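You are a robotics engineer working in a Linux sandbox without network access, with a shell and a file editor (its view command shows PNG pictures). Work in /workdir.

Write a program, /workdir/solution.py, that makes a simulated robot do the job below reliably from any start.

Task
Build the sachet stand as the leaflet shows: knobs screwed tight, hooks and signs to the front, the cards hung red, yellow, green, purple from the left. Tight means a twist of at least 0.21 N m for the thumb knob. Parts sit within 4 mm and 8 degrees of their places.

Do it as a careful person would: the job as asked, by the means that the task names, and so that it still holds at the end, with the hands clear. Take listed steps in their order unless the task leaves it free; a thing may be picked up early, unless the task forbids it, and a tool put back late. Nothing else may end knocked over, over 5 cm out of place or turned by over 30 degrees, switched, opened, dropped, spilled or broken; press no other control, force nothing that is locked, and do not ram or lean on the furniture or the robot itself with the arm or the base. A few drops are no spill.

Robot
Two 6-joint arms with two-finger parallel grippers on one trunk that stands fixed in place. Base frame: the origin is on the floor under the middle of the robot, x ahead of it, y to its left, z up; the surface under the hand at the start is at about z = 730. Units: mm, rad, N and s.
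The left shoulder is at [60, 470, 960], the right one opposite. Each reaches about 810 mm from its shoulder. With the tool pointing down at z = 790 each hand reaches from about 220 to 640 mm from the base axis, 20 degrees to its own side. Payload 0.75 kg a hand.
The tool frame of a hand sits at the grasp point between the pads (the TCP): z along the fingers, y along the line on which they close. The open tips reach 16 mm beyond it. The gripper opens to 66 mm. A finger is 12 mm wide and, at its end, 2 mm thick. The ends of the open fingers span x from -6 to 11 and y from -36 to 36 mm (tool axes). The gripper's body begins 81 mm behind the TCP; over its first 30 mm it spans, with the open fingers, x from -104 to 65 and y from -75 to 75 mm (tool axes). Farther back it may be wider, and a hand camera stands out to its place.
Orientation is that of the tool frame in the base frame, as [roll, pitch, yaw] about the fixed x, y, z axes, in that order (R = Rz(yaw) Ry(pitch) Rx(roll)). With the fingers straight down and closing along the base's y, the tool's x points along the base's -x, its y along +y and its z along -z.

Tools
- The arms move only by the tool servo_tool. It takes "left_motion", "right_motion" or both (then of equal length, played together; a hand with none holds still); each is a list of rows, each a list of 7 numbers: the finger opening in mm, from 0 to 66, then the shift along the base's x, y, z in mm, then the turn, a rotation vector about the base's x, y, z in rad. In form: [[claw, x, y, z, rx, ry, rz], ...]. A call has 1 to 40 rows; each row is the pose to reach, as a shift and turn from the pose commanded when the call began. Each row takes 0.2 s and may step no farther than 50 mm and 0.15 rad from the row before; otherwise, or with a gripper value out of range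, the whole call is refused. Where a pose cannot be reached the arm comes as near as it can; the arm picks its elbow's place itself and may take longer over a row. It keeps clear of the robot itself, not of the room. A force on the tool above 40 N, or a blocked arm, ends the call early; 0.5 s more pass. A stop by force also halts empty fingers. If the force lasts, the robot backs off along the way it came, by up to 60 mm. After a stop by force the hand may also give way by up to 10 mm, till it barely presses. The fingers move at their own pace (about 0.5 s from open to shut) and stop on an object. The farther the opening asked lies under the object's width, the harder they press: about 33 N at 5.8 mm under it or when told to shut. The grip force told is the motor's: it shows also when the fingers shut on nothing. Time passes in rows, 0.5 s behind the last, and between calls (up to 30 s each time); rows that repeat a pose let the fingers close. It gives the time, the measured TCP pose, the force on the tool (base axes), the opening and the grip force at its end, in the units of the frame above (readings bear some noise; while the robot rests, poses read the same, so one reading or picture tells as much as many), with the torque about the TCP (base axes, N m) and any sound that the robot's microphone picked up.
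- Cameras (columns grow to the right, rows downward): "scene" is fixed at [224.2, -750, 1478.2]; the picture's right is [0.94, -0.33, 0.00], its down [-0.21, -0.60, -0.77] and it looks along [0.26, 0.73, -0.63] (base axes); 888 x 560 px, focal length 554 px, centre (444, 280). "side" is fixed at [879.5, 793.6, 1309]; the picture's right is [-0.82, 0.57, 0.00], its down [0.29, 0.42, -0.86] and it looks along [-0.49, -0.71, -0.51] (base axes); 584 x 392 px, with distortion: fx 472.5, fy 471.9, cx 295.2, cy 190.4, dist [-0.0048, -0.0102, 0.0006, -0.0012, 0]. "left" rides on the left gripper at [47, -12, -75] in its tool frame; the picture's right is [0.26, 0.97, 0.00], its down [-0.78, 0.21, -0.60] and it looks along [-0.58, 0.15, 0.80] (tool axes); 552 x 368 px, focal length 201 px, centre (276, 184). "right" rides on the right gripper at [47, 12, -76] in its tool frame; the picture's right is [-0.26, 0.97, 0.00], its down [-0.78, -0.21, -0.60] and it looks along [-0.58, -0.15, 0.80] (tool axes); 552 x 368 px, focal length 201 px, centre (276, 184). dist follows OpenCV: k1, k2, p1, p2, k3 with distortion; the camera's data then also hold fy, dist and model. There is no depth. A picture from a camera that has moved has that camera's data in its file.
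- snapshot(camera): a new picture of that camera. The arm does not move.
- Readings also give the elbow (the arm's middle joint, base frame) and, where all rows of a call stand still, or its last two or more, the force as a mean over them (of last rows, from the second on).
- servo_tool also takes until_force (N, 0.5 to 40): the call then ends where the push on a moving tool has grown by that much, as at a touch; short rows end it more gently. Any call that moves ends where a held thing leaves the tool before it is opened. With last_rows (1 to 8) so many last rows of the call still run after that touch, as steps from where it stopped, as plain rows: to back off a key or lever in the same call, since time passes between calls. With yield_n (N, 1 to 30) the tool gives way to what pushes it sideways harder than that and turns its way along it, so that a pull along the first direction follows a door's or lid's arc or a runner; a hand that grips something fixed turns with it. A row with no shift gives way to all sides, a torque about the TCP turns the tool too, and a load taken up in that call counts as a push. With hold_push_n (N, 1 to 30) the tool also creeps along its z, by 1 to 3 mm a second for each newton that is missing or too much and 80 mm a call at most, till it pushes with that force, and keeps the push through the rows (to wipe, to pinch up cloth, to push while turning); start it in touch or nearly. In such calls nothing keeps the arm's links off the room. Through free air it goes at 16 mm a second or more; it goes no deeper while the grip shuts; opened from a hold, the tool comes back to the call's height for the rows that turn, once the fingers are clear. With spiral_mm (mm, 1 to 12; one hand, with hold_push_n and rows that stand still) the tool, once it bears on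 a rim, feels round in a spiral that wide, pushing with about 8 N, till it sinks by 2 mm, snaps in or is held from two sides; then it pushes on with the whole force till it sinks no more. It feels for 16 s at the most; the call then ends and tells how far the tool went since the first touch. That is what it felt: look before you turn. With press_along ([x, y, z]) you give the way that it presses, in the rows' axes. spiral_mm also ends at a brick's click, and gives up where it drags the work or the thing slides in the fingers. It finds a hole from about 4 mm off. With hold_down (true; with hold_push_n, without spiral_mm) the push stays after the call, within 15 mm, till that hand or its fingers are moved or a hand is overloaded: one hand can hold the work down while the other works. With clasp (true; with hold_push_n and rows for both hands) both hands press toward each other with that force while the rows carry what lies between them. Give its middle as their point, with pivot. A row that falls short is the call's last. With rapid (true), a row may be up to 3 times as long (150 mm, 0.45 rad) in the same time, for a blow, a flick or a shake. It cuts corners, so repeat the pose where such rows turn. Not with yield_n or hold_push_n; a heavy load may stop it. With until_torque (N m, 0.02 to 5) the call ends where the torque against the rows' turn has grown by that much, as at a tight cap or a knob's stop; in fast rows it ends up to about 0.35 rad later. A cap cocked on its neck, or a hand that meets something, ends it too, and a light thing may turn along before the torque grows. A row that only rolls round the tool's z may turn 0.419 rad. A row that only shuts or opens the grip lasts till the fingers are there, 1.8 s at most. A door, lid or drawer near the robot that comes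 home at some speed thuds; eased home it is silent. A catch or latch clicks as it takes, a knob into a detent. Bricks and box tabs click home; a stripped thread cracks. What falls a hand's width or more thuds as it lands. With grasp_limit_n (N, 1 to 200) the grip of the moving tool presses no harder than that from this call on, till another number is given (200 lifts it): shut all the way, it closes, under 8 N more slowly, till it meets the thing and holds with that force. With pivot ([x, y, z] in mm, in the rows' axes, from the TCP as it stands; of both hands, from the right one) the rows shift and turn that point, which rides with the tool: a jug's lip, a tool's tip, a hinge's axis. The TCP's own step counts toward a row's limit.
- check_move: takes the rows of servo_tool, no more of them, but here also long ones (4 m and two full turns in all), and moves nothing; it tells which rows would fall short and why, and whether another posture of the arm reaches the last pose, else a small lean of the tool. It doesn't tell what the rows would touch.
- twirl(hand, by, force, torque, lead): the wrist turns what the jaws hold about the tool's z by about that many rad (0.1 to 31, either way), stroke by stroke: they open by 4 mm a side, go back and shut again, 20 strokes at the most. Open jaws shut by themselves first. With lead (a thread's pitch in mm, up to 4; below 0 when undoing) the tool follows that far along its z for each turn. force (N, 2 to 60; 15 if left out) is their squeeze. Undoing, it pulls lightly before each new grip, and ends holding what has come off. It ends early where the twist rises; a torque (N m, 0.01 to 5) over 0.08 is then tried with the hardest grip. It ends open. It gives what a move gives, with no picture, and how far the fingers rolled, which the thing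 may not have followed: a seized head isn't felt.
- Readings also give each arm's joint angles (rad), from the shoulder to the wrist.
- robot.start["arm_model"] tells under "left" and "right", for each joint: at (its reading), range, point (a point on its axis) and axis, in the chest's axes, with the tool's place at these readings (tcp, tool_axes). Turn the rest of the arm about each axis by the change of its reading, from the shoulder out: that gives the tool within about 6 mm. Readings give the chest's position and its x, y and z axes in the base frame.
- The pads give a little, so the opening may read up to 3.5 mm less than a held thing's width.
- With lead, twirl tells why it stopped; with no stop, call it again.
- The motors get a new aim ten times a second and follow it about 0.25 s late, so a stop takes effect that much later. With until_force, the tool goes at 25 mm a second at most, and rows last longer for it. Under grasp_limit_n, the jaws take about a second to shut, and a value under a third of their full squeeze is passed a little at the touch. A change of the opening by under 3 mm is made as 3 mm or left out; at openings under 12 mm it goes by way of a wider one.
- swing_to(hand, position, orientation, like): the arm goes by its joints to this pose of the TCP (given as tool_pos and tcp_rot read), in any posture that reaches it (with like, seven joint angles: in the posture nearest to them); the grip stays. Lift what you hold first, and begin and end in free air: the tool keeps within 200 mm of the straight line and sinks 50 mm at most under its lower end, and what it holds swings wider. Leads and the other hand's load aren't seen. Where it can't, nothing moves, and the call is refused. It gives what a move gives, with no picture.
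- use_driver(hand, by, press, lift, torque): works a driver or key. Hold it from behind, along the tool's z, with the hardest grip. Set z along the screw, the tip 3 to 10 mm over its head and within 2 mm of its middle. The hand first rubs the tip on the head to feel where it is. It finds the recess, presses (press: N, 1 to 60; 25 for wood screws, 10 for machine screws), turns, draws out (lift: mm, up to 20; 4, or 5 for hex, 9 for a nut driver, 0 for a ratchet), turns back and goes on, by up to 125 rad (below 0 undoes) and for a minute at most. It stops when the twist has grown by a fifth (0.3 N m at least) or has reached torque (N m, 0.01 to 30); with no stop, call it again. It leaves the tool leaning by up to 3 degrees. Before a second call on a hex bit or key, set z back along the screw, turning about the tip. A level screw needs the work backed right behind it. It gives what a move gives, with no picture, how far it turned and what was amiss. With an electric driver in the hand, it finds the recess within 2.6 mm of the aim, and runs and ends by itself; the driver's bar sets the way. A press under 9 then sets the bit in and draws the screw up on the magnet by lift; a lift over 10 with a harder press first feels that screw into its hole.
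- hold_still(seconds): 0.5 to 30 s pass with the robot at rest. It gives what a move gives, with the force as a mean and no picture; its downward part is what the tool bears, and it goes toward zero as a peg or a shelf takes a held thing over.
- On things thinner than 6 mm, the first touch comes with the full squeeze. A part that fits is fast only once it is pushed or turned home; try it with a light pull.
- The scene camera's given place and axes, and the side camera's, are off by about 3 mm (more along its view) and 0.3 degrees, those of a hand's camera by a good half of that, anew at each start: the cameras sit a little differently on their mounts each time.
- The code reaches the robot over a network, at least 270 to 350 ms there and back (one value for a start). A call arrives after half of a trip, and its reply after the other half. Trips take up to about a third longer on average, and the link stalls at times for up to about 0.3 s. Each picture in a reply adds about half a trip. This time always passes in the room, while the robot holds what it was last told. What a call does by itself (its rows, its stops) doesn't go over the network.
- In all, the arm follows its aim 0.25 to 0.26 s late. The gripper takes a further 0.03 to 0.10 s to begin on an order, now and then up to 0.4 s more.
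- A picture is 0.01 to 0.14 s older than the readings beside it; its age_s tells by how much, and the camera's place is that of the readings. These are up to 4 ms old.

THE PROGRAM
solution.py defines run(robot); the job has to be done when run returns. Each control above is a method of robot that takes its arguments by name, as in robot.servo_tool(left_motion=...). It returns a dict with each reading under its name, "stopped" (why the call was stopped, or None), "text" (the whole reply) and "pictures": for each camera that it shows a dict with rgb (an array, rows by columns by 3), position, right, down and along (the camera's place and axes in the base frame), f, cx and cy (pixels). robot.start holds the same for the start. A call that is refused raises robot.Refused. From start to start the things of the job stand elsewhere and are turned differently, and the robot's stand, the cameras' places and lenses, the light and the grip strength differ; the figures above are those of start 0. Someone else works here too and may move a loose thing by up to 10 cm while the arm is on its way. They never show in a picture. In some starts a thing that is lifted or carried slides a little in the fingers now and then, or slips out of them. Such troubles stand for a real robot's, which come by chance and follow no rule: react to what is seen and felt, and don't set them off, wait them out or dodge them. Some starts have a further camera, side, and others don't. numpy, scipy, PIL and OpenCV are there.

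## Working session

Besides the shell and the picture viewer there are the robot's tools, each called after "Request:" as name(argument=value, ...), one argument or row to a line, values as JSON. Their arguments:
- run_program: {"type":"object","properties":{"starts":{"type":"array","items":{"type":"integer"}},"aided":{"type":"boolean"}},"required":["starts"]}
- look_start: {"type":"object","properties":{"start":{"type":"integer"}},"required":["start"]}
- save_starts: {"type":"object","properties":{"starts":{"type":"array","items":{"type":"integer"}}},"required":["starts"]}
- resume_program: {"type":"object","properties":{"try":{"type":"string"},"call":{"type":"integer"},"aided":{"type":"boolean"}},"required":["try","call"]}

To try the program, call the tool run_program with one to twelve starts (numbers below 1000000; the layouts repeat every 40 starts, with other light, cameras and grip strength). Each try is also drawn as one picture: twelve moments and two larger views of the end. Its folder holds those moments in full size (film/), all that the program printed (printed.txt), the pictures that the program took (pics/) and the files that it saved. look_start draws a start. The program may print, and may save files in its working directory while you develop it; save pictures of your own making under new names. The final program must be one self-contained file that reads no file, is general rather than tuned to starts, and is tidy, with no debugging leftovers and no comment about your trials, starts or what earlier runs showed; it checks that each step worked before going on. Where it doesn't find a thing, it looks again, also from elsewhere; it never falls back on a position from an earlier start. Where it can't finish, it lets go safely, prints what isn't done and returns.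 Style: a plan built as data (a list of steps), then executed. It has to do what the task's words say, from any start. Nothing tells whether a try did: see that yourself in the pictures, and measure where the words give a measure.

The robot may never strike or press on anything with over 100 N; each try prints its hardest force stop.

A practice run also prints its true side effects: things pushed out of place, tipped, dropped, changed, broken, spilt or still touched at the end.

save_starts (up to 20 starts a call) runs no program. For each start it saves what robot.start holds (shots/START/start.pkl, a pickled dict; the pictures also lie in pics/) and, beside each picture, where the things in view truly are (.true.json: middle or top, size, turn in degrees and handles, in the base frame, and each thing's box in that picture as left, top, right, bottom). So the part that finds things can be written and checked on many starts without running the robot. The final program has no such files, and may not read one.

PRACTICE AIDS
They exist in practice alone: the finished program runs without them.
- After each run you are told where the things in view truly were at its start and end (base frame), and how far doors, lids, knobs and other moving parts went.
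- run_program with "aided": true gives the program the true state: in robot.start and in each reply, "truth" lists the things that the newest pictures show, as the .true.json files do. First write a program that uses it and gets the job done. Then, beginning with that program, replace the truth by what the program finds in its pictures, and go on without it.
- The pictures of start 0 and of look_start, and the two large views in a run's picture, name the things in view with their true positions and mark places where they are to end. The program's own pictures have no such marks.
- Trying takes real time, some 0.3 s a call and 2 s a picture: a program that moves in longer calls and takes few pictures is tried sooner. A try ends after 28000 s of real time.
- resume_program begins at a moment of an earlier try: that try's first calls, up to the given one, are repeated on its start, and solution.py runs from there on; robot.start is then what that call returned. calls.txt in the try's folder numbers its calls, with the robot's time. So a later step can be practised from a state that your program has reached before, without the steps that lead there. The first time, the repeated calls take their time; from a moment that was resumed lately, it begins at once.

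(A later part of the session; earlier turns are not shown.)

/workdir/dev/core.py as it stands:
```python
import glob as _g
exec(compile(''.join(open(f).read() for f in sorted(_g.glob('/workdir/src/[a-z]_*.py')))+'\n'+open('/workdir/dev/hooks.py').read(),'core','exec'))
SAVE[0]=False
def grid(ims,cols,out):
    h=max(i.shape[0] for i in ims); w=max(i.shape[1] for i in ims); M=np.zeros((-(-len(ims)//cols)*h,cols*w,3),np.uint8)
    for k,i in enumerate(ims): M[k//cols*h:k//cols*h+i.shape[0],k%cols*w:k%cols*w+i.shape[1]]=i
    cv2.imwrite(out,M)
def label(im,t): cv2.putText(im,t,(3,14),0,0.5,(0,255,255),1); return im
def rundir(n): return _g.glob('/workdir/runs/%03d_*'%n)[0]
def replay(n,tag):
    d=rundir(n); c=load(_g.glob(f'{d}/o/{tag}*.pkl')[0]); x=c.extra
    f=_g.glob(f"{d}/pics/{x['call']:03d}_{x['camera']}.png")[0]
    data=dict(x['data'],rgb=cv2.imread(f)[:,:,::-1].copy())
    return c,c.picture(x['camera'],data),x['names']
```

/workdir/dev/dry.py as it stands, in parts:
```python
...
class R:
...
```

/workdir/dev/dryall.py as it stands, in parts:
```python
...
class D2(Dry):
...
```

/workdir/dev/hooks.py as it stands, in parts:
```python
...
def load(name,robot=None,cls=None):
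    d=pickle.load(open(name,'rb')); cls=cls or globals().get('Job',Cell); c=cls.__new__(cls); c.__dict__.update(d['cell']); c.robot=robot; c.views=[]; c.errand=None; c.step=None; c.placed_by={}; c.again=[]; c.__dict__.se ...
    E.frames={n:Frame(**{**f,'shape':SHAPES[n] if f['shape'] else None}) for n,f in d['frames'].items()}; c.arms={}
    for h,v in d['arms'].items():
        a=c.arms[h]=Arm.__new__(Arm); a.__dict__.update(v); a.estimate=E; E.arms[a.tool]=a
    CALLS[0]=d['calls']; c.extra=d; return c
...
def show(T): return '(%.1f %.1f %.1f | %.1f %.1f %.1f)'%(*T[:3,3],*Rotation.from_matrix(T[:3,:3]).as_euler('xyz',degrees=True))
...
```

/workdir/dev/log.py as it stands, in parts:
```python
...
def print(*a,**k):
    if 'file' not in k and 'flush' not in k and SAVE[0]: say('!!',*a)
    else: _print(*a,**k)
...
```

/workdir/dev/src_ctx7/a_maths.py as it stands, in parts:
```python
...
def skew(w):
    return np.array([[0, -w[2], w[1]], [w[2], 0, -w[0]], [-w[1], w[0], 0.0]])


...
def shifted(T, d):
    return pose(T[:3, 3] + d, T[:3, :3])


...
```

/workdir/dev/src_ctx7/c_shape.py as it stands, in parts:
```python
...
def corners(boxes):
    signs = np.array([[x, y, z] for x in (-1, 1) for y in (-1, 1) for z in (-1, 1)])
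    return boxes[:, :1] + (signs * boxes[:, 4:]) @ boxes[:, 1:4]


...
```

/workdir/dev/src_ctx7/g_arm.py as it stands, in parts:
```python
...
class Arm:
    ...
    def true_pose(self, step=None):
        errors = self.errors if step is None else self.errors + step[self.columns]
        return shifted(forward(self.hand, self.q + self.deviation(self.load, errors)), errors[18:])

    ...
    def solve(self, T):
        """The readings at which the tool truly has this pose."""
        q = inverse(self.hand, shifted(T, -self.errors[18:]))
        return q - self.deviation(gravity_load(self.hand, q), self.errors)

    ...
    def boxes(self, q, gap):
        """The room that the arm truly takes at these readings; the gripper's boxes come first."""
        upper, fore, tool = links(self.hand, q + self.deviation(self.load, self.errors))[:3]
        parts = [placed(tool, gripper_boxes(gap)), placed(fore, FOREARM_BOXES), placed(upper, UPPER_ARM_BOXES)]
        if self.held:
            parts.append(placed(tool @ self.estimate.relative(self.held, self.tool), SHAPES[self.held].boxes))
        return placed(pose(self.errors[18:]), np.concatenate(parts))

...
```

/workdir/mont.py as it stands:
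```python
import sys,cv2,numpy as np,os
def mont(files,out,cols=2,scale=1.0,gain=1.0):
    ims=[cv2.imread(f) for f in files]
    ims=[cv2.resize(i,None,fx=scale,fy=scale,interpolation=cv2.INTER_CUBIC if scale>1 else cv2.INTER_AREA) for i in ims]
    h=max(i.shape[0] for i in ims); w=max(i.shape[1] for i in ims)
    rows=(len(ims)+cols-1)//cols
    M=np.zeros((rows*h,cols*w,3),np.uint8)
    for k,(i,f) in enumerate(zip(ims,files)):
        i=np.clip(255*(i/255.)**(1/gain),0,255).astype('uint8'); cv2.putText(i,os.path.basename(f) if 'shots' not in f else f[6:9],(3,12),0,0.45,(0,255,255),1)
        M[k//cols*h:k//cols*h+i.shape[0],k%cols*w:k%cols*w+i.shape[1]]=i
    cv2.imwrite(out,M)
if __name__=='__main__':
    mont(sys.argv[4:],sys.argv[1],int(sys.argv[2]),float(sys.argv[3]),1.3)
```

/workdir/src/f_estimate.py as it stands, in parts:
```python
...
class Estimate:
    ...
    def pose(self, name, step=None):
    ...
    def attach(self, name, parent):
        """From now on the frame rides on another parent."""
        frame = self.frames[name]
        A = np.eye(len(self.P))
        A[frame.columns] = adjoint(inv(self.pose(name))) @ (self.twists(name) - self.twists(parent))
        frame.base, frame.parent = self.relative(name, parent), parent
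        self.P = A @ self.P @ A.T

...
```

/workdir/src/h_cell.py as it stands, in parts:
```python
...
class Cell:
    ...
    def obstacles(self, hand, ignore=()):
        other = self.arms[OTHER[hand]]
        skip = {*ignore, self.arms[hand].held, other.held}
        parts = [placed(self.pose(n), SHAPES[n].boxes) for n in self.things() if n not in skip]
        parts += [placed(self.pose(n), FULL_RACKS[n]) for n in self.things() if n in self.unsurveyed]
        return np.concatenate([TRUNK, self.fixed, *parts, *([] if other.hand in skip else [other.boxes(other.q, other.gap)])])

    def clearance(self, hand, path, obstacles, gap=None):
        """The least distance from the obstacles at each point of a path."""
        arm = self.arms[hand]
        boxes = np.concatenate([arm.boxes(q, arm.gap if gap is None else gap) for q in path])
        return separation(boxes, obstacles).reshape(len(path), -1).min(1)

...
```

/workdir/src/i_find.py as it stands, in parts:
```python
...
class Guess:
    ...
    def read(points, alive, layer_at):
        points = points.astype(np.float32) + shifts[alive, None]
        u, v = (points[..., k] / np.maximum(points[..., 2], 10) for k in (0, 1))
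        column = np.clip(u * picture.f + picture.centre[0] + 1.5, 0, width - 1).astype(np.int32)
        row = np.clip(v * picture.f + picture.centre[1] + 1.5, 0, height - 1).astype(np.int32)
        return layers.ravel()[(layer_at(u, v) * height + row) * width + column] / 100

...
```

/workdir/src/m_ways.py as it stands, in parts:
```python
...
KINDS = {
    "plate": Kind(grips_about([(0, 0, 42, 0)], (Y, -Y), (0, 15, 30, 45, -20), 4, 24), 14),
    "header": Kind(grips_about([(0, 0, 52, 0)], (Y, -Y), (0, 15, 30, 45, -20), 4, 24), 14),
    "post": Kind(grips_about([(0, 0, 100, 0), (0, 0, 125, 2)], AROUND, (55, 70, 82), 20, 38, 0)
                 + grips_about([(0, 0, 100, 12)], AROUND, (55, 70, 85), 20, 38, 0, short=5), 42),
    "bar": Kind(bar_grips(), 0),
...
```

```bash
cd /workdir; for s in 44 46 49 52 62; do echo "--- $s"; grep -a "!!\|CRASH\|==\|REFOUND" runs/045_start$s/log.txt | cut -c1-150; done; cat dev/hooks.py
```

```text
--- 44
[0 0] == 0 find the trays and the foot
[16 45] == 1 find the parts on the right tray
[19 51] !! find the parts on the right tray: the foot has been moved
[25 67] REFOUND foot None est [ 513. -206.  755.] y-166 t0 truth d[ 1.5  9.7 -0.2] y-166 t0
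[30 82] == 2 find the parts on the left tray
[41 152] == 3 bring the foot within reach
[77 238] == 4 put the price plate into its holder
[91 265] !! put the price plate into its holder: the foot is not where it was
[98 285] REFOUND foot None est [ 454. -193.  755.] y-84 t0 truth d[ 3.3  2.9 -0.1] y-84 t0
[117 330] == 5 stand the right post in its socket
[202 527] == 6 stand the left post in its socket
[251 651] == 7 lay the cross bar on the posts
[263 692] !! lay the cross bar on the posts: the left arm was stopped: stopped in row 37 (left hand): the force on the tool passed its limit at 40 N (
[271 701] !! lay the cross bar on the posts: the right tray has been moved
[278 721] REFOUND right tray None 
[284 733] !! lay the cross bar on the posts: the foot is not where it was
[305 802] !! lay the cross bar on the posts: the foot is not to be seen
[315 830] !! lay the cross bar on the posts: the left tray is not where it was
[335 897] !! lay the cross bar on the posts: the left tray is not to be seen
[340 901] !! lay the cross bar on the posts: the foot has been moved
[346 915] REFOUND foot None est [ 497. -382.  755.] y-68 t0 truth d[ 3.7  4.9 -0. ] y-68 t0
[352 933] !! lay the cross bar on the posts: the left tray is not where it was
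[372 997] !! lay the cross bar on the posts: the left tray is not to be seen
[382 1020] !! lay the cross bar on the posts: the left tray is not where it was
[402 1084] !! lay the cross bar on the posts: the left tray is not to be seen
[412 1110] !! lay the cross bar on the posts: the left tray is not where it was
--- 46
[0 0] == 0 find the trays and the foot
[15 40] == 1 find the parts on the right tray
[19 51] == 2 find the parts on the left tray
[25 67] == 3 bring the foot within reach
[199 459] !! bring the foot within reach: the foot slipped out of the fingers
[209 481] REFOUND foot None est [451.  69. 755.] y-47 t0 truth d[ 0.6  1.7 -0.1] y-47 t0
[248 558] !! bring the foot within reach: the foot has been moved
[256 576] REFOUND foot None est [378.  12. 755.] y-93 t0 truth d[ 5.   3.4 -0.1] y-91 t0
[267 600] !! bring the foot within reach: the foot has been moved
[275 615] REFOUND foot None est [370.  24. 755.] y-86 t0 truth d[-0.3  2.3 -0.1] y-86 t0
[294 652] == 4 put the price plate into its holder
[328 726] == 5 stand the right post in its socket
[374 846] == 6 stand the left post in its socket
[411 938] == 7 lay the cross bar on the posts
[422 974] !! lay the cross bar on the posts: the left arm was stopped: stopped in row 27 (left hand): the force on the tool passed its limit at 40 N (
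[433 988] !! lay the cross bar on the posts: the left arm was stopped: stopped in row 3 (left hand): the force on the tool passed its limit at 40 N (t
[460 1042] !! lay the cross bar on the posts: the left arm was stopped: stopped in row 3 (left hand): the force on the tool passed its limit at 40 N (
[503 1118] == 8 set the right knob on its stud
[582 1301] !! set the right knob on its stud: the left arm was stopped: stopped in row 3 (left hand): the force on the tool passed its limit at 40 N (
[625 1394] == 9 screw the right knob tight
[647 1451] !! screw the right knob tight: the knob 1 has caught askew
[712 1585] == 10 set the left knob on its stud
[810 1793] == 11 screw the left knob tight
[837 1864] !! screw the left knob tight: the knob 2 has caught askew
[843 1869] !! screw the left knob tight: the foot has been moved
[850 1886] REFOUND foot None est [366.  10. 755.] y-86 t0 truth d[-0.2  2.5 -0.2] y-86 t0
[871 1939] !! screw the left knob tight: the knob 2 has caught askew
[928 2056] == 12 put a hook into hole 4
[1001 2228] !! put a hook into hole 4: the hook 4 is not where it was
[1023 2307] !! put a hook into hole 4: the hook 4 is not to be seen
[1032 2329] !! put a hook into hole 4: the hook 4 is not where it was
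[1055 2418] !! put a hook into hole 4: the hook 4 is not to be seen
[1062 2429] !! put a hook into hole 4: the hook 4 is not where it was
[1084 2508] !! put a hook into hole 4: the hook 4 is not to be seen
[1091 2524] !! put a hook into hole 4: the hook 4 is not where it was
[1114 2614] !! put a hook into hole 4: the hook 4 is not to be seen
[1122 2634] !! put a hook into hole 4: the hook 4 is not where it was
[1145 2723] !! put a hook into hole 4: the hook 4 is not to be seen
[1152 2735] !! put a hook into hole 4: the hook 4 is not where it was
[1174 2811] !! put a hook into hole 4: the hook 4 is not to be seen
--- 49
[0 0] == 0 find the trays and the foot
[16 40] == 1 find the parts on the right tray
[19 46] == 2 find the parts on the left tray
[27 66] == 3 bring the foot within reach
[138 278] !! bring the foot within reach: the foot has been moved
[146 296] REFOUND foot None est [ 456. -129.  755.] y-129 t0 truth d[ 2.7  5.3 -0.1] y-129 t0
[155 318] !! bring the foot within reach: the foot is not between the fingers
[163 334] REFOUND foot None est [ 522. -128.  755.] y-129 t0 truth d[ 2.5  6.  -0.1] y-129 t0
[281 540] !! bring the foot within reach: the left tray has been moved
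[290 562] REFOUND left tray None 
[304 589] !! bring the foot within reach: the left tray has been moved
[313 610] REFOUND left tray None 
[356 687] !! bring the foot within reach: the left tray has been moved
[365 706] REFOUND left tray None 
[366 706] == 4 put the price plate into its holder
[400 780] == 5 stand the right post in its socket
[489 994] == 6 stand the left post in its socket
[542 1134] !! stand the left post in its socket: the post 1 is not where it was
[564 1207] !! stand the left post in its socket: the post 1 is not to be seen
[571 1219] !! stand the left post in its socket: the post 1 is not where it was
[581 1244] REFOUND post 1 None est [ 332. -108.  763.] y-9 t82 truth d[10.5 55.4 10.1] y172 t106
[624 1352] !! stand the left post in its socket: the post 1 does not sit in its place
[630 1359] !! stand the left post in its socket: the foot has been moved
[654 1446] !! stand the left post in its socket: the foot is not to be seen
[659 1449] !! stand the left post in its socket: the foot has been moved
[682 1532] !! stand the left post in its socket: the foot is not to be seen
[687 1535] !! stand the left post in its socket: the foot has been moved
[709 1615] !! stand the left post in its socket: the foot is not to be seen
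[714 1618] !! stand the left post in its socket: the foot has been moved
[736 1696] !! stand the left post in its socket: the foot is not to be seen
--- 52
[0 0] == 0 find the trays and the foot
[15 34] == 1 find the parts on the right tray
[19 44] == 2 find the parts on the left tray
[29 120] == 3 bring the foot within reach
[42 145] !! bring the foot within reach: the foot has been moved
[51 167] REFOUND foot None est [420. -57. 755.] y25 t0 truth d[ 1.6  1.3 -0.1] y25 t0
[153 373] == 4 put the price plate into its holder
[183 431] == 5 stand the right post in its socket
[254 590] == 6 stand the left post in its socket
[295 680] == 7 lay the cross bar on the posts
[332 768] == 8 set the right knob on its stud
[378 879] == 9 screw the right knob tight
[445 1016] == 10 set the left knob on its stud
[473 1081] == 11 screw the left knob tight
[536 1210] == 12 put a hook into hole 4
[608 1365] == 13 put a hook into hole 3
[731 1632] == 14 put a hook into hole 2
[771 1725] == 15 put a hook into hole 1
[813 1820] == 16 hang the red card
[842 1909] == 17 hang the yellow card
[874 1992] == 18 hang the green card
[901 2070] !! hang the green card: the wire has missed the card's hole
[924 2105] == 19 hang the purple card
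[954 2187] !! hang the purple card: the foot has been moved
[961 2204] REFOUND foot None est [331. -53. 755.] y-94 t0 truth d[ 4.4  2.3 -0.2] y-94 t0
[984 2266] !! hang the purple card: the wire has missed the card's hole
[1004 2297] == 20 put the header into the bar's slot
[1033 2369] !! put the header into the bar's slot: the header is not where it was
[1048 2412] REFOUND header bar est [373. -56. 972.] y-94 t3 truth d[ 2.5  2.4 -0.2] y-94 t5
[1097 2516] == 21 look the stand over
[1122 2592] !! look the stand over: the plate is not to be seen
[1151 2672] !! look the stand over: the plate is not to be seen
[1180 2754] !! look the stand over: the plate is not to be seen
[1194 2785] REFOUND plate foot est [280. -51. 763.] y-93 t4 truth d[7.4 2.7 0.7] y-94 t5
[1211 2850] !! look the stand over: the bar is not to be seen
[1241 2949] !! look the stand over: the bar is not to be seen
[1255 2981] REFOUND hook 1 None est [282.  10. 743.] y-141 t91 truth d[ 4.5  3.5 -0.9] y-133 t90
[1274 3055] !! look the stand over: the foot is not to be seen
[1305 3149] !! look the stand over: the foot is not to be seen
[1336 3245] !! look the stand over: the foot is not to be seen
[1367 3341] !! look the stand over: the foot is not to be seen
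[1398 3435] !! look the stand over: the foot is not to be seen
[1429 3529] !! look the stand over: the foot is not to be seen
[1460 3625] !! look the stand over: the foot is not to be seen
--- 62
[0 0] == 0 find the trays and the foot
[15 33] == 1 find the parts on the right tray
[19 43] == 2 find the parts on the left tray
[25 59] == 3 bring the foot within reach
[47 157] !! bring the foot within reach: the right tray has been moved
[55 179] REFOUND right tray None 
[195 443] !! bring the foot within reach: the left tray has been moved
[203 460] REFOUND left tray None 
[230 505] == 4 put the price plate into its holder
[263 573] == 5 stand the right post in its socket
[302 673] == 6 stand the left post in its socket
[346 778] == 7 lay the cross bar on the posts
[396 890] == 8 set the right knob on its stud
[444 1003] == 9 screw the right knob tight
[509 1133] == 10 set the left knob on its stud
[546 1226] == 11 screw the left knob tight
[613 1364] == 12 put a hook into hole 4
[677 1517] == 13 put a hook into hole 3
[715 1609] == 14 put a hook into hole 2
[782 1758] == 15 put a hook into hole 1
[783 1758] !! put a hook into hole 1: no hand can take the hook 4 to its place
[788 1764] !! put a hook into hole 1: no hand can take the hook 4 to its place
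[793 1770] !! put a hook into hole 1: no hand can take the hook 4 to its place
[798 1776] !! put a hook into hole 1: no hand can take the hook 4 to its place
[803 1783] !! put a hook into hole 1: no hand can take the hook 4 to its place
[808 1790] !! put a hook into hole 1: no hand can take the hook 4 to its place
[813 1797] !! put a hook into hole 1: no hand can take the hook 4 to its place
[818 1804] !! put a hook into hole 1: no hand can take the hook 4 to its place
[823 1810] !! put a hook into hole 1: no hand can take the hook 4 to its place
[828 1816] !! put a hook into hole 1: no hand can take the hook 4 to its place
[833 1822] !! put a hook into hole 1: no hand can take the hook 4 to its place
[838 1829] !! put a hook into hole 1: no hand can take the hook 4 to its place
# ======== dev hooks
import pickle,time,os,json,sys
np.set_printoptions(precision=2,suppress=True,linewidth=200)
CALLS=[0]; T0=time.time(); LOG=[]; CLOCK=[0]; TRUTH={}; SAVE=[True]
class Spy:
    def __init__(s,r): s._r=r; s.start=r.start; s.Refused=r.Refused; s._truth(r.start)
    def _truth(s,r):
        t2={}
        for t in r.get('truth') or []: t2.setdefault(t['name'],[]).append(t)
        TRUTH.update(t2)
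    def __getattr__(s,n):
        def f(**k):
            CALLS[0]+=1; r=getattr(s._r,n)(**k); CLOCK[0]=r.get('clock',CLOCK[0]); s._truth(r)
            odd=[l for l in r['text'].split('\n') if not l.startswith(('left_','right_','left joints','right joints','clock','chest','taken','picture','truth','stops so far')) and l.strip()]
            if n!='snapshot' and (r['stopped'] or odd): say('  <%s> %s'%(n,(r['stopped'] or ' / '.join(odd)).replace('; the commanded pose is now the measured one','').replace('stopped in row','row')[:200]),*[o[-42:] for o in odd if 'first touch' in o])
            return r
        return f
def say(*a): print('[%d %.0f]'%(CALLS[0],CLOCK[0]),*a,flush=True,**({'file':open('log.txt','a')} if SAVE[0] else {}))
def short(n): return n.replace(' card','').replace('left tray','LT').replace('right tray','RT').replace('hook ','h').replace('post ','p').replace('knob ','k')
def overlay(E,pic,names,step=None,k=2,gain=1.3):
    im=np.clip(255*(pic.rgb[:,:,::-1]/255.)**(1/gain),0,255).astype('uint8'); im=cv2.resize(im,None,fx=k,fy=k,interpolation=cv2.INTER_CUBIC)
    eye=inv(E.pose(pic.name,step))
    for n in names:
        s=E.sighting(pic,n,step)
        for (u,v),o in zip(pic.project(apply(eye@E.pose(n,step),s.points)),s.outline):
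            cv2.circle(im,(int(round(((u+.5)*k-.5)*16)),int(round(((v+.5)*k-.5)*16))),int(8*min(k,1.6)),(0,255,0) if o else (0,255,255),-1,cv2.LINE_AA,4)
    return im
def dump(cell,name,**extra):
    robot,cell.robot=cell.robot,None
    shapes={n:f.shape for n,f in cell.estimate.frames.items()}
    for f in cell.estimate.frames.values(): f.shape=bool(f.shape)
    frames=cell.estimate.frames; cell.estimate.frames={n:dict(f.__dict__) for n,f in frames.items()}
    d=dict(cell={k:v for k,v in cell.__dict__.items() if k not in('arms','estimate','views','errand','step','placed_by','again','seats')},seats={n:(type(v).__name__,dict(v.__dict__)) for n,v in cell.__dict__.get('seats',{}).items()},P=cell.estimate.P.astype('f4' if 'data' in extra else 'f8'),frames=cell.estimate.frames,arms={h:{k:v for k,v in a.__dict__.items() if k!='estimate'} for h,a in cell.arms.items()},calls=CALLS[0],**extra)
    pickle.dump(d,open(name,'wb'))
    cell.estimate.frames=frames; cell.robot=robot
    for n,f in frames.items(): f.shape=shapes[n]
def load(name,robot=None,cls=None):
    d=pickle.load(open(name,'rb')); cls=cls or globals().get('Job',Cell); c=cls.__new__(cls); c.__dict__.update(d['cell']); c.robot=robot; c.views=[]; c.errand=None; c.step=None; c.placed_by={}; c.again=[]; c.__dict__.setdefault('unsurveyed',set()); c.seats={n:globals()[k](**v) for n,(k,v) in d.get('seats',{}).items()}; E=c.estimate=Estimate(); E.P=d['P'].astype('f8')
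    E.frames={n:Frame(**{**f,'shape':SHAPES[n] if f['shape'] else None}) for n,f in d['frames'].items()}; c.arms={}
    for h,v in d['arms'].items():
        a=c.arms[h]=Arm.__new__(Arm); a.__dict__.update(v); a.estimate=E; E.arms[a.tool]=a
    CALLS[0]=d['calls']; c.extra=d; return c
_look,_picture=Cell.look,Cell.picture
def picture_(s,camera,data):
    p=_picture(s,camera,data); p.data={k:v for k,v in data.items()}; p.call=CALLS[0]; return p
def look_(s,camera,names,picture=None,**k):
    picture=picture or s.snap(camera); t=time.process_time(); tag='%04d_%s'%(picture.call,camera)
    if SAVE[0]:
        os.makedirs('o',exist_ok=True)
        while os.path.exists(f'o/{tag}.pkl'): tag+='x'
        dump(s,f'o/{tag}.pkl',data={k:v for k,v in picture.data.items() if k!='rgb'},names=list(names),camera=camera,call=picture.call)
    fit=_look(s,camera,names,picture,**k)
    say('  look',camera,'z%.1f'%fit.surprise,' '.join('%s:%d/%d'%(short(n),100*fit.support[n],fit.counts[n]) for n in fit.counts if fit.counts[n]>4),'(%.1fs)'%(time.process_time()-t))
    if SAVE[0]: cv2.imwrite(f'o/{tag}.jpg',overlay(s.estimate,picture,names,k=1.5),[1,80])
    return fit
Cell.look,Cell.picture=look_,picture_
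def show(T): return '(%.1f %.1f %.1f | %.1f %.1f %.1f)'%(*T[:3,3],*Rotation.from_matrix(T[:3,:3]).as_euler('xyz',degrees=True))
def from_truth(cell):
    E=cell.estimate; T=TRUTH; put=lambda n,p,b,s: E.put(n,p,b,s,SHAPES[n])
    fl=lambda t,z=TABLE: flat(*t['centre'][:2],z,rad(t['yaw']))
    put('foot',None,fl(T['sachet stand foot'][0]),spread(1,.05,.1,.6))
    P=T['square post']; L=flat(*np.mean([p['centre'][:2] for p in P],0),TABLE,rad(P[0]['yaw']))
    put('left tray',None,L,spread(1,.05,.1,.6)); put('right tray',None,fl(T['spice header'][0]),spread(1,.05,.1,.6))
    for i,x in ((1,-35),(2,35)): put(f'post {i}','left tray',pose((x,0,8)),spread(.4,.5,.1,1))
    for i in range(4): put(f'hook {i+1}','left tray',pose((-30+48*i,-155,22),Rx(rad(3))),spread(.4,1.5,.4,2))
    for i,t in enumerate(T['thumb knob']): put(f'knob {i+1}','left tray',inv(L)@fl(t,TABLE+8),spread(1,.1,.1,2))
    t=T['cross bar'][0]; put('bar','left tray',inv(L)@fl(t,t['centre'][2]-7),spread(1,.5,.5,.6))
    put('plate','right tray',pose((0,-90,8)),spread(.4,1,.1,.5)); put('header','right tray',pose((0,0,8)),spread(.4,1,.1,.3))
    for c,x in (('green',-96),('red',-32),('purple',32),('yellow',96)): put(c+' card','right tray',pose((x,125,8)),spread(.5,1,.1,1))
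```

```bash
cd /workdir; ./G 45 44 41 40 200; echo ...; ./G 45 44 251 50 220
```

```text
[41 152] == 3 bring the foot within reach
[42 152] foot (510.7 -200.6 730.2 | -0.1 -0.0 -165.9) [(15, 4), (12, 14)]
[44 171]   verify foot 6.9 moved 0.2 -0.0 0.0 est [ 511. -201.  755.] y-166 t0 truth d[ 3.1  4.6 -0.2] y-166 t0
[51 183] pulled 94 (433.6 -344.9 757.6 | 179.8 -1.8 -146.7) gap 31.0 sq 27 F [-20.  -2.   5.]
[58 204]   verify foot 6.6 moved 0.0 0.0 0.0 est [ 527. -248.  755.] y-146 t0 truth d[ 3.2  6.  -0. ] y-146 t0
[67 220] pulled 99 (594.8 -121.7 753.4 | 178.8 -28.7 53.3) gap 31.2 sq 27 F [-20. -22.   3.]
[70 226] pulled 133 (465.1 -90.8 755.9 | 178.6 -29.4 74.8) gap 31.7 sq 27 F [ 21.  14. -14.]
[73 231] pulled 83 (387.4 -61.4 753.6 | 179.1 -29.1 90.3) gap 31.5 sq 27 F [ 19.  11. -14.]
[73 231] foot (363.7 -188.4 730.0 | -0.0 -0.0 -87.1) [(12, 0)]
[77 238] == 4 put the price plate into its holder
[80 246]   verify plate 3.4 moved 0.1 0.8 -0.0 est [ 382. -532.  764.] y-77 t1 truth d[5.3 5.5 0.1] y-77 t0
[84 255] took plate (383.0 -533.7 784.9 | -179.9 0.3 102.7) gap 2.9 sq 26 F [-2. -0. -1.]
[86 259] lifted (381.9 -533.3 821.6 | -179.8 0.2 102.8) gap 2.9 sq 27 F [-5.  0. -2.]
[88 265] NO WITNESS
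[91 265] !! put the price plate into its holder: the foot is not where it was
[98 285] REFOUND foot None est [ 454. -193.  755.] y-84 t0 truth d[ 3.3  2.9 -0.1] y-84 t0
[102 305]   witness far 230 tilt 76 toward -61 vs own 50 closing 67
[108 310] hover [-1.9 -0.1 2.8 | -0.3 2.8 -0.2] sd 0.3 0.2 0.4 Fz -0
[109 319] feel_in [2.2 -1.8 -7.2 | -0.4 1.6 0.1] sd 1.0 0.9 0.8 Fz 1
[110 322] push_home [2.3 -0.6 -11.9 | -0.1 -0.3 -0.0] sd 1.5 1.4 1.1 Fz 15
[117 330]   verify plate 6.6 moved 0.2 -1.1 -0.6 est [ 407. -198.  764.] y-85 t1 truth d[2.8 2.9 0.5] y-84 t0
[117 330] seated plate 1.1 0.0 -0.2 est [ 407. -198.  764.] y-85 t1 truth d[2.8 2.9 0.4] y-84 t0
[117 330] == 5 stand the right post in its socket
[121 348]   verify post 1 3.2 moved 0.3 -0.6 -0.0 est [582. 204. 851.] y-88 t0 truth d[0.9 2.  0.1] y-89 t0
[129 364] took post 1 (581.8 208.6 837.9 | 179.8 -54.9 -88.4) gap 19.2 sq 27 F [-7.  1.  1.]
[139 388] lifted (580.1 209.8 890.3 | 177.9 -54.2 -86.8) gap 19.2 sq 27 F [ 0.  0. -5.]
[142 399]   witness far 229 tilt 55 toward 60 vs own 68 closing 120
[157 422] hover [-1.1 -1.8 3.3 | -1.8 3.2 -0.4] sd 0.7 0.6 0.9 Fz -0
[158 429] feel_in [-5.4 -2.0 -24.0 | -1.6 4.3 -0.7] sd 1.4 1.0 1.6 Fz 4
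[159 433] push_home [-0.3 -1.3 -41.5 | -0.4 -0.0 -0.0] sd 2.3 1.6 2.3 Fz 14
[166 441]   verify post 1 9.2 moved -0.4 -0.5 0.3 est [469. -57. 851.] y-84 t1 truth d[ 2.6  3.1 -0.3] y-84 t0
[166 441] seated post 1 -0.1 -0.0 0.1 est [469. -57. 851.] y-84 t1 truth d[ 2.6  2.9 -0.3] y-84 t0
[170 462]   verify post 1 3.9 moved 0.4 -0.5 -0.0 est [470. -57. 851.] y-84 t0 truth d[ 2.1  2.9 -0.3] y-84 t0
[178 478] took post 1 (465.6 -57.2 837.3 | -179.3 -70.3 5.6) gap 19.2 sq 27 F [0. 0. 0.]
[182 487] lifted (465.5 -57.3 900.9 | -179.8 -70.1 6.1) gap 19.2 sq 27 F [ 4. 11. -4.]
[184 491] NO WITNESS
[187 491] SHIFTED post 1
[194 506] hover [-1.7 -2.0 5.0 | -2.0 2.3 0.6] sd 0.7 0.7 1.3 Fz -5
[195 513] feel_in [1.4 -7.0 -12.8 | -3.2 1.1 0.6] sd 1.0 0.9 1.6 Fz 6
[196 517] push_home [0.9 -5.0 -31.2 | -1.7 -0.4 -0.1] sd 1.6 1.4 2.1 Fz 6
...
[251 651]   verify post 2 9.2 moved 0.1 -0.6 -0.2 est [470. -55. 851.] y-176 t1 truth d[0.9 0.6 0.1] y-174 t0
[251 651] seated post 2 0.4 0.1 -0.0 est [470. -57. 851.] y-175 t0 truth d[ 1.   3.1 -0.1] y-174 t0
[251 651] == 7 lay the cross bar on the posts
[255 667]   verify bar 6.1 moved 0.1 0.0 -0.0 est [637. 268. 741.] y-89 t14 truth d[-0.5  2.  -0.2] y-89 t14
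[261 680] took bar (634.1 356.8 754.5 | 177.9 -23.8 -88.4) gap 35.3 sq 27 F [-12.  -0.  -1.]
[262 682] lifted (632.2 356.8 772.0 | 177.1 -23.7 -88.0) gap 35.3 sq 27 F [-7.  0. -3.]
[263 692]   <servo_tool> row 37 (left hand): the force on the tool passed its limit at 40 N (the readings are from after the stop)
[263 692] !! lay the cross bar on the posts: the left arm was stopped: stopped in row 37 (left hand): the force on the tool passed its limit at 40 N (the readings are from after the stop); the commanded pose is now the m
[265 696] lifted (330.8 -56.8 764.1 | 178.1 -20.3 -76.7) gap 33.4 sq 22 F [-5. 10. -6.]
[266 698] lifted (331.1 -59.4 779.1 | 178.4 -20.8 -77.2) gap 33.4 sq 22 F [ 10. -18.  -5.]
[267 700] lifted (331.1 -59.2 792.8 | 178.4 -20.8 -77.3) gap 33.4 sq 22 F [-5.  8. -5.]
[271 701] !! lay the cross bar on the posts: the right tray has been moved
[278 721] REFOUND right tray None 
[284 733] !! lay the cross bar on the posts: the foot is not where it was
[286 739] lifted (328.2 -71.9 768.2 | 179.5 -21.8 -79.0) gap 33.4 sq 22 F [-0. -0. -5.]
[287 741] lifted (327.8 -71.3 777.3 | 179.5 -21.5 -79.2) gap 33.4 sq 22 F [-4.  8. -4.]
[305 802] !! lay the cross bar on the posts: the foot is not to be seen
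[315 830] !! lay the cross bar on the posts: the left tray is not where it was
[335 897] !! lay the cross bar on the posts: the left tray is not to be seen
[340 901] !! lay the cross bar on the posts: the foot has been moved
[346 915] REFOUND foot None est [ 497. -382.  755.] y-68 t0 truth d[ 3.7  4.9 -0. ] y-68 t0
[352 933] !! lay the cross bar on the posts: the left tray is not where it was
[372 997] !! lay the cross bar on the posts: the left tray is not to be seen
[382 1020] !! lay the cross bar on the posts: the left tray is not where it was
[402 1084] !! lay the cross bar on the posts: the left tray is not to be seen
[412 1110] !! lay the cross bar on the posts: the left tray is not where it was
[419 1137] SHIFTED bar
```

View /workdir/runs/045_start44/film.png

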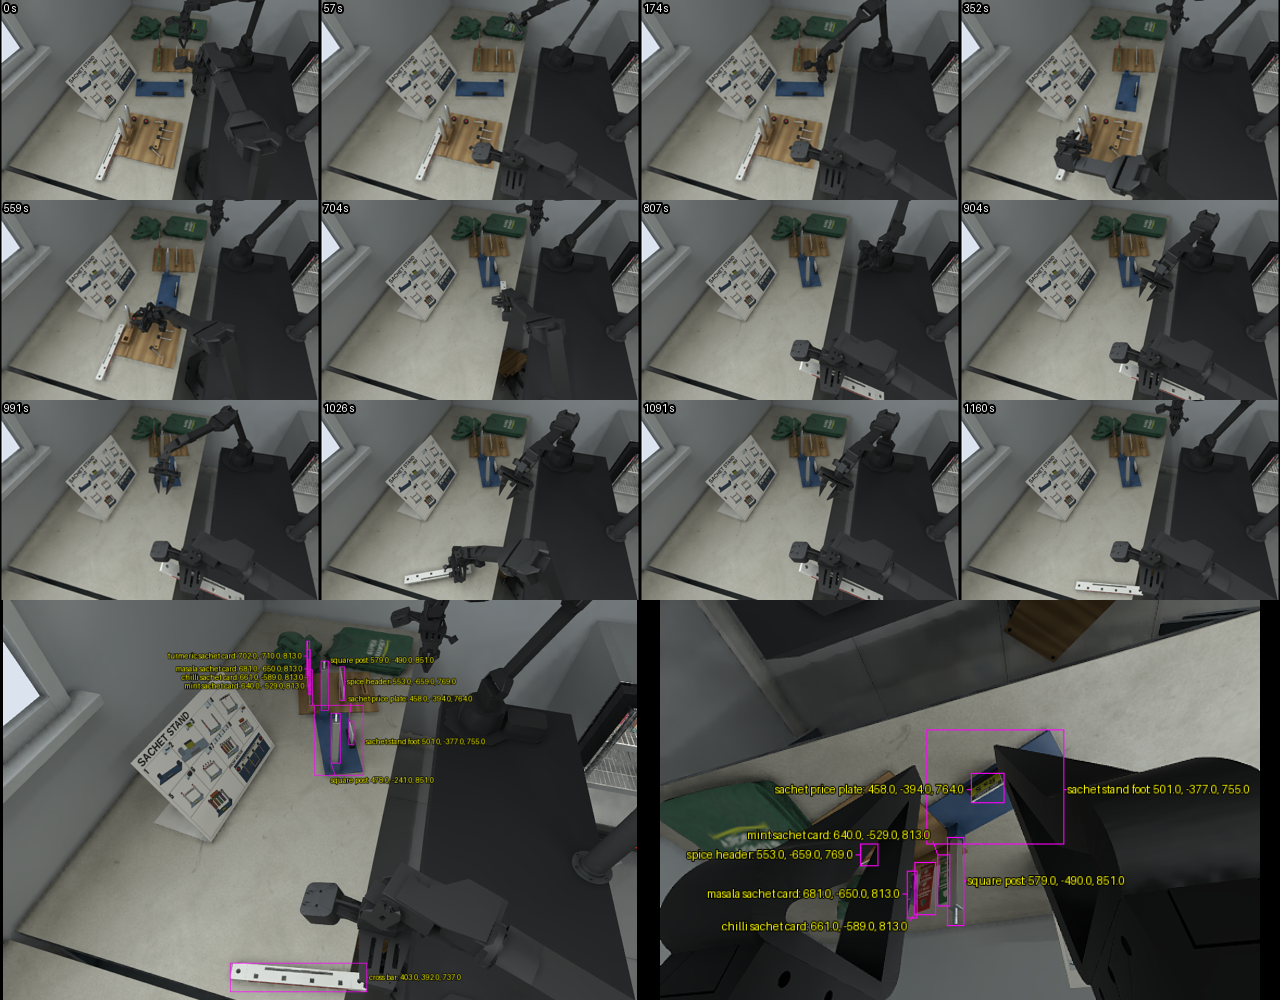

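```bash
cd /workdir; for s in 44 46 49 52 62; do echo $s $(stat -c %y runs/045_start$s/solution.py runs/045_start$s/s00.pkl runs/045_start$s/s03.pkl runs/045_start$s/log.txt | cut -c12-19) $(tail -n1 runs/045_start$s/log.txt | cut -c1-12); done; ls -la --time-style=full-iso runs/045_start52/s*.pkl | awk '{print $7,$9}' | cut -c1-8,19-; grep -a " way " runs/045_start44/log.txt | tail -3; grep -a "look" runs/045_start52/log.txt | grep -ao "([0-9.]*s)" | tr -d '()s' | awk '{s+=$1} END {print NR, s}'; cat runs/044_start43/printed.txt
```

```text
44 02:08:45 02:09:34 02:21:53 02:44:19 [419 1137]
46 02:08:30 02:09:12 02:30:27 03:09:04 [1174 2811]
49 02:08:31 02:09:12 02:30:53 02:46:18 [736 1696] !
52 02:08:44 02:09:24 02:24:33 03:21:20 [1460 3625]
62 02:08:44 02:09:25 02:27:15 02:51:28 [838 1829] !
02:09:24 runs/045_start52/s00.pkl
02:09:38 runs/045_start52/s01.pkl
02:19:47 runs/045_start52/s02.pkl
02:24:33 runs/045_start52/s03.pkl
02:25:45 runs/045_start52/s04.pkl
02:28:57 runs/045_start52/s05.pkl
02:30:47 runs/045_start52/s06.pkl
02:32:29 runs/045_start52/s07.pkl
02:34:44 runs/045_start52/s08.pkl
02:37:30 runs/045_start52/s09.pkl
02:38:34 runs/045_start52/s10.pkl
02:40:43 runs/045_start52/s11.pkl
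02:43:18 runs/045_start52/s12.pkl
02:48:04 runs/045_start52/s13.pkl
02:49:39 runs/045_start52/s14.pkl
02:51:18 runs/045_start52/s15.pkl
02:52:51 runs/045_start52/s16.pkl
02:54:18 runs/045_start52/s17.pkl
02:56:35 runs/045_start52/s18.pkl
03:00:13 runs/045_start52/s19.pkl
03:05:23 runs/045_start52/s20.pkl
[166 441]   way post 1 0.0 [('right', 1, 70, 'foot', 135)]
[203 527]   way post 2 0.0 [('left', 0, 55, 'foot', -135)]
[252 651]   way bar 76.2 [('left', 168, 24, 'left tray', 325), ('right', 9, 12, 'foot', 0)]
701 112.4
done; cpu 162
```

```bash
cd /workdir; sed -n '262,266p' runs/045_start44/calls.txt | cut -c1-700; ls runs/045_start44/film; ls runs/045_start44/o | grep "^02[5-7]" | tr '\n' ' '; cat > dev/t3.py <<'E'
from rp import *
c=load('../runs/045_start44/s06.pkl')
print({n:show(c.pose(n)) for n in ('bar','left tray','foot','right tray')},c.edge)
E
cd dev; python3 t3.py
```

```text
262 681.6 s servo_tool
263 692.1 s servo_tool
264 693.5 s servo_tool
265 695.5 s servo_tool
266 697.7 s servo_tool
00_0s.png
01_57s.png
02_174s.png
03_352s.png
04_559s.png
05_704s.png
06_807s.png
07_904s.png
08_991s.png
09_1026s.png
10_1091s.png
11_1160s.png
0250_left.jpg 0250_left.pkl 0250_leftx.jpg 0250_leftx.pkl 0251_right.jpg 0251_right.pkl 0251_rightx.jpg 0251_rightx.pkl 0255_left.jpg 0255_left.pkl 0257_left.jpg 0257_left.pkl 0269_scene.jpg 0269_scene.pkl 0270_side.jpg 0270_side.pkl 0274_scene.jpg 0274_scene.pkl 0275_side.jpg 0275_side.pkl 0278_view 0.jpg 0278_view 0.pkl {'bar': '(634.7 268.0 734.4 | -14.5 0.0 -89.1)', 'left tray': '(581.8 169.8 729.9 | 0.1 -0.0 -88.7)', 'foot': '(453.6 -193.6 730.1 | -0.1 -0.0 -84.5)', 'right tray': '(470.6 -512.0 729.9 | 0.0 -0.1 -77.6)'} 295.18777144293483
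```

```bash
cd /workdir; cat > dev/t3.py <<'E'
exec(open('/workdir/dev/dryall.py').read().split("if __name__")[0])
c=load('../runs/045_start44/o/0257_left.pkl',R(),D2); c.rows=0;c.note=[];c.costs=[]
g=KINDS['bar'].grips[168]; a=c.arms['left']
a.q=a.solve(c.pose('bar')@g.skew@g.pose); a.gap=35
print(show(a.true_pose()))
E=c.estimate; E.frames['bar'].base=E.frames['bar'].base@g.skew; E.attach('bar',a.tool); a.held='bar'
a.q=a.solve(shifted(a.true_pose(),17*Z)); print(show(c.pose('bar')), g.skew)
obs=c.obstacles('left'); print(c.clearance('left',[a.q],obs))
P=corners(a.boxes(a.q,35)[-1:])[0]; print(P.round())
E
cd dev; python3 t3.py; cd ..; python3 mont.py v/a.png 2 1.0 "runs/045_start44/o/0257_left.jpg" runs/045_start44/o/0270_side.jpg
```

```text
(633.8 357.3 753.9 | 178.6 -24.0 -88.5)
(634.8 268.0 751.4 | -1.3 -0.0 -89.1) [[ 1.    0.    0.    0.  ]
 [ 0.    0.97 -0.22  0.  ]
 [ 0.    0.22  0.97  0.  ]
 [ 0.    0.    0.    1.  ]]
[13.74]
[[615. 417. 752.]
 [616. 417. 766.]
 [649. 417. 751.]
 [650. 417. 765.]
 [620. 119. 752.]
 [620. 119. 766.]
 [654. 119. 751.]
 [654. 119. 765.]]
```

View /workdir/v/a.png

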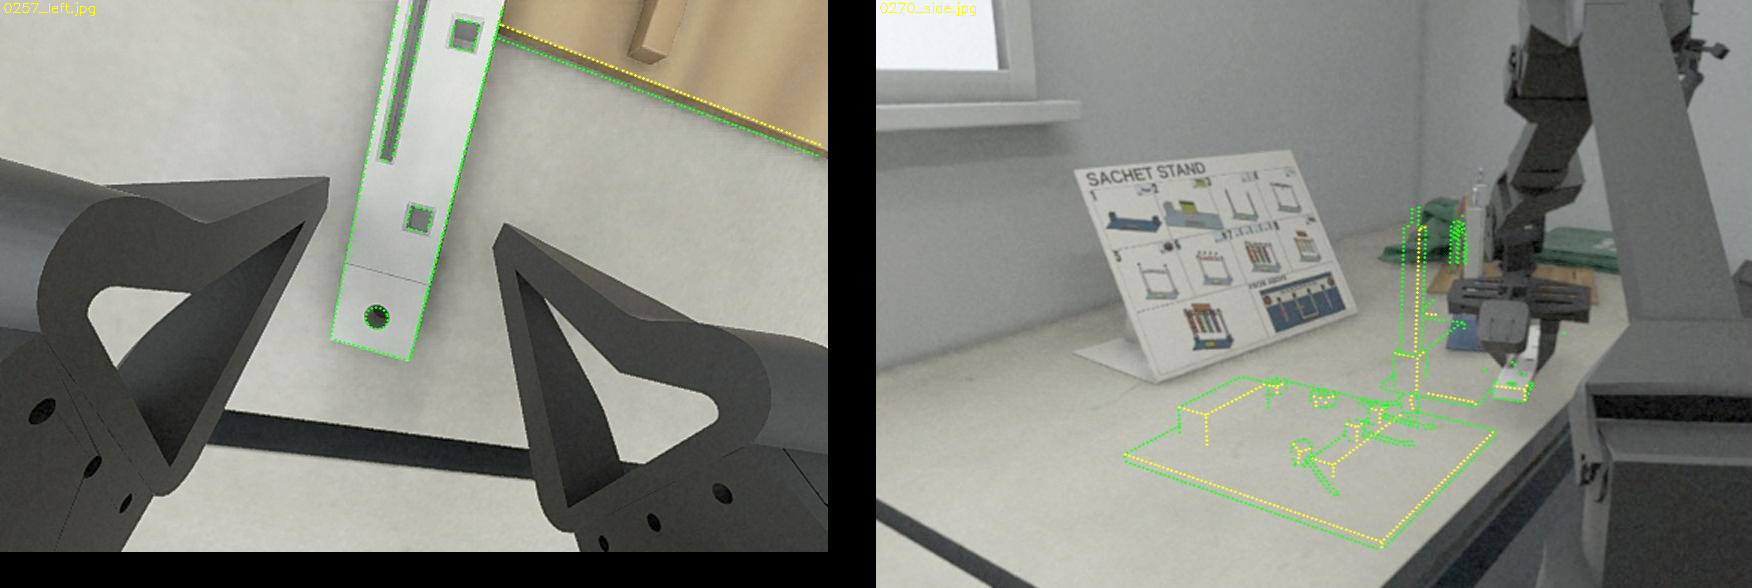

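```bash
cd /workdir; grep -a " way bar" runs/045_start*/log.txt | cut -c1-170; awk '{c=$1; gsub(/\[/,"",c); if (c+0>=411 && c+0<=503) print}' runs/045_start46/log.txt | grep -v "  look " | cut -c1-165
```

```text
runs/045_start44/log.txt:[252 651]   way bar 76.2 [('left', 168, 24, 'left tray', 325), ('right', 9, 12, 'foot', 0)]
runs/045_start46/log.txt:[412 938]   way bar 4.3 [('left', 9, 12, 'foot', 0)]
runs/045_start46/log.txt:[447 1013]   way bar 9.5 [('left', 25, 12, 'foot', 0)]
runs/045_start52/log.txt:[296 680]   way bar 2.8 [('left', 11, 34, 'foot', 0)]
runs/045_start62/log.txt:[347 778]   way bar 15.8 [('left', 10, 24, 'foot', 0)]
[411 938]   verify post 1 7.1 moved -0.4 -0.4 0.2 est [391. 147. 851.] y-176 t1 truth d[ 0.6  3.6 -0.1] y-177 t0
[411 938] seated post 1 -0.1 -0.1 0.0 est [391. 147. 851.] y-176 t1 truth d[ 0.5  3.6 -0.1] y-177 t0
[411 938] == 7 lay the cross bar on the posts
[412 938]   way bar 4.3 [('left', 9, 12, 'foot', 0)]
[415 954]   verify bar 8.8 moved -1.1 0.1 0.0 est [546. 448. 752.] y158 t0 truth d[-4.3 -1.   0.9] y159 t0
[420 965] took bar (548.9 447.1 761.7 | -179.6 -12.1 158.2) gap 33.4 sq 25 F [ 8. -0.  0.]
[421 967] lifted (547.8 447.3 782.2 | -179.5 -12.3 158.1) gap 33.4 sq 25 F [14. -1. -5.]
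[422 974]   <servo_tool> row 27 (left hand): the force on the tool passed its limit at 40 N (the readings are from after the stop)
[422 974] !! lay the cross bar on the posts: the left arm was stopped: stopped in row 27 (left hand): the force on the tool passed its limit at 40 N (the readings ar
[432 984]   held bar in tool 1.4 -0.0 10.1 | y-87 t3 truth d[0.4 2.9 1. ] y-87 t3 | ref  d[ 0.   2.4 -0.1] y-87 t0
[433 988]   <servo_tool> row 3 (left hand): the force on the tool passed its limit at 40 N (the readings are from after the stop)
[433 988] !! lay the cross bar on the posts: the left arm was stopped: stopped in row 3 (left hand): the force on the tool passed its limit at 40 N (the readings are
[442 1002]   held bar in tool 1.1 0.1 11.9 | y147 t1 truth d[-1.1 -0.3  1.6] y147 t1 | ref  d[-0.   2.4 -0.1] y-87 t0
[447 1013]   verify bar 7.8 moved -5.7 0.7 -1.3 est [539. 595. 736.] y148 t1 truth d[-3.7 -1.7  1.3] y148 t0
[447 1013] seated bar 3.7 2.2 -0.5 est [540. 594. 737.] y148 t1 truth d[-4.9 -1.5  0.5] y148 t0
[447 1013]   way bar 9.5 [('left', 25, 12, 'foot', 0)]
[450 1018]   verify bar 8.1 moved -0.3 -0.1 -0.0 est [540. 594. 737.] y148 t1 truth d[-4.7 -1.4  0.5] y148 t0
[454 1026] took bar (541.1 592.4 749.2 | -178.9 -12.2 148.0) gap 33.6 sq 25 F [-12.  -2.  -1.]
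[455 1028] lifted (539.7 591.8 770.1 | -178.5 -12.6 148.0) gap 33.6 sq 25 F [ 3. -0. -4.]
[459 1037] SHIFTED bar
[459 1037]   held bar in tool 1.4 -0.0 11.8 | y-87 t4 truth d[-0.6  2.7  0.8] y-87 t4 | ref  d[-0.   2.5 -0.1] y-87 t0
[460 1042]   <servo_tool> row 3 (left hand): the force on the tool passed its limit at 40 N (the readings are from after the stop)
[460 1042] !! lay the cross bar on the posts: the left arm was stopped: stopped in row 3 (left hand): the force on the tool passed its limit at 40 N (the readings ar
[469 1050]   held bar in tool 1.5 -0.0 11.7 | y-87 t1 truth d[-0.1  3.6  1.1] y-87 t1 | ref  d[-0.   2.5 -0.1] y-87 t0
[473 1059]   held bar in tool 1.4 -0.0 11.7 | y-87 t2 truth d[ 0.1  3.  -1.4] y-87 t2 | ref  d[-0.   2.5 -0.1] y-87 t0
[473 1059] hover [0.2 -0.3 2.4 | 0.1 1.7 0.2] sd 0.8 1.3 2.0 Fz 7
[474 1066] feel_in [-4.8 -3.5 -13.5 | -0.6 3.3 0.4] sd 1.2 1.5 2.2 Fz -5
[476 1066]   held bar in tool 1.4 0.0 11.8 | y-86 t4 truth d[-0.1  2.2  0.6] y-86 t4 | ref  d[ 0.   2.6 -0.1] y-87 t0
[480 1070]   held bar in tool 1.4 -0.0 11.5 | y-87 t4 truth d[-0.1  2.5  0.5] y-87 t4 | ref  d[-0.   2.6 -0.1] y-87 t0
[484 1079]   held bar in tool 1.4 -0.0 11.6 | y-87 t4 truth d[ 0.6  2.7 -0.3] y-87 t4 | ref  d[-0.   2.6 -0.1] y-87 t0
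[484 1079] hover [0.2 -0.4 4.9 | -0.4 4.1 0.1] sd 0.5 0.8 0.7 Fz -5
[485 1087] feel_in [-0.6 -0.4 0.2 | -0.5 3.6 0.0] sd 0.9 1.1 1.1 Fz -9
[487 1087]   held bar in tool 0.3 0.1 12.3 | y-87 t5 truth d[1.1 2.4 0.5] y-87 t5 | ref  d[-0.   2.6 -0.1] y-87 t0
[491 1091]   held bar in tool 0.0 0.2 12.7 | y-87 t3 truth d[0.  2.9 0.1] y-87 t3 | ref  d[-0.   2.6 -0.1] y-87 t0
[494 1098]   held bar in tool -0.0 0.2 12.7 | y-87 t3 truth d[0.5 2.5 0.8] y-87 t3 | ref  d[-0.   2.6 -0.1] y-87 t0
[494 1098] hover [0.0 0.1 4.0 | -0.2 3.3 0.3] sd 0.5 0.4 0.5 Fz -5
[495 1106] feel_in [-0.4 -1.6 -5.6 | -0.5 3.7 0.2] sd 0.8 0.8 0.8 Fz -5
[497 1106]   held bar in tool -0.1 0.2 12.8 | y-87 t3 truth d[0.1 3.5 0.9] y-87 t3 | ref  d[-0.   2.6 -0.1] y-87 t0
[498 1111] push_home [0.1 -2.0 -25.7 | -0.4 -0.3 -0.1] sd 1.7 1.4 2.2 Fz 16
[499 1111]   held bar in tool -0.0 0.2 12.6 | y-87 t1 truth d[ 1.2  3.5 -1. ] y-87 t0 | ref  d[-0.   2.6 -0.1] y-87 t0
[503 1118]   verify bar 7.9 moved -1.0 0.6 -0.0 est [398.  14. 945.] y-87 t0 truth d[ 0.5  2.  -0. ] y-87 t0
[503 1118] seated bar -0.6 -0.8 -0.0 est [398.  14. 945.] y-87 t0 truth d[ 0.5  2.  -0.1] y-87 t0
[503 1118] == 8 set the right knob on its stud
```

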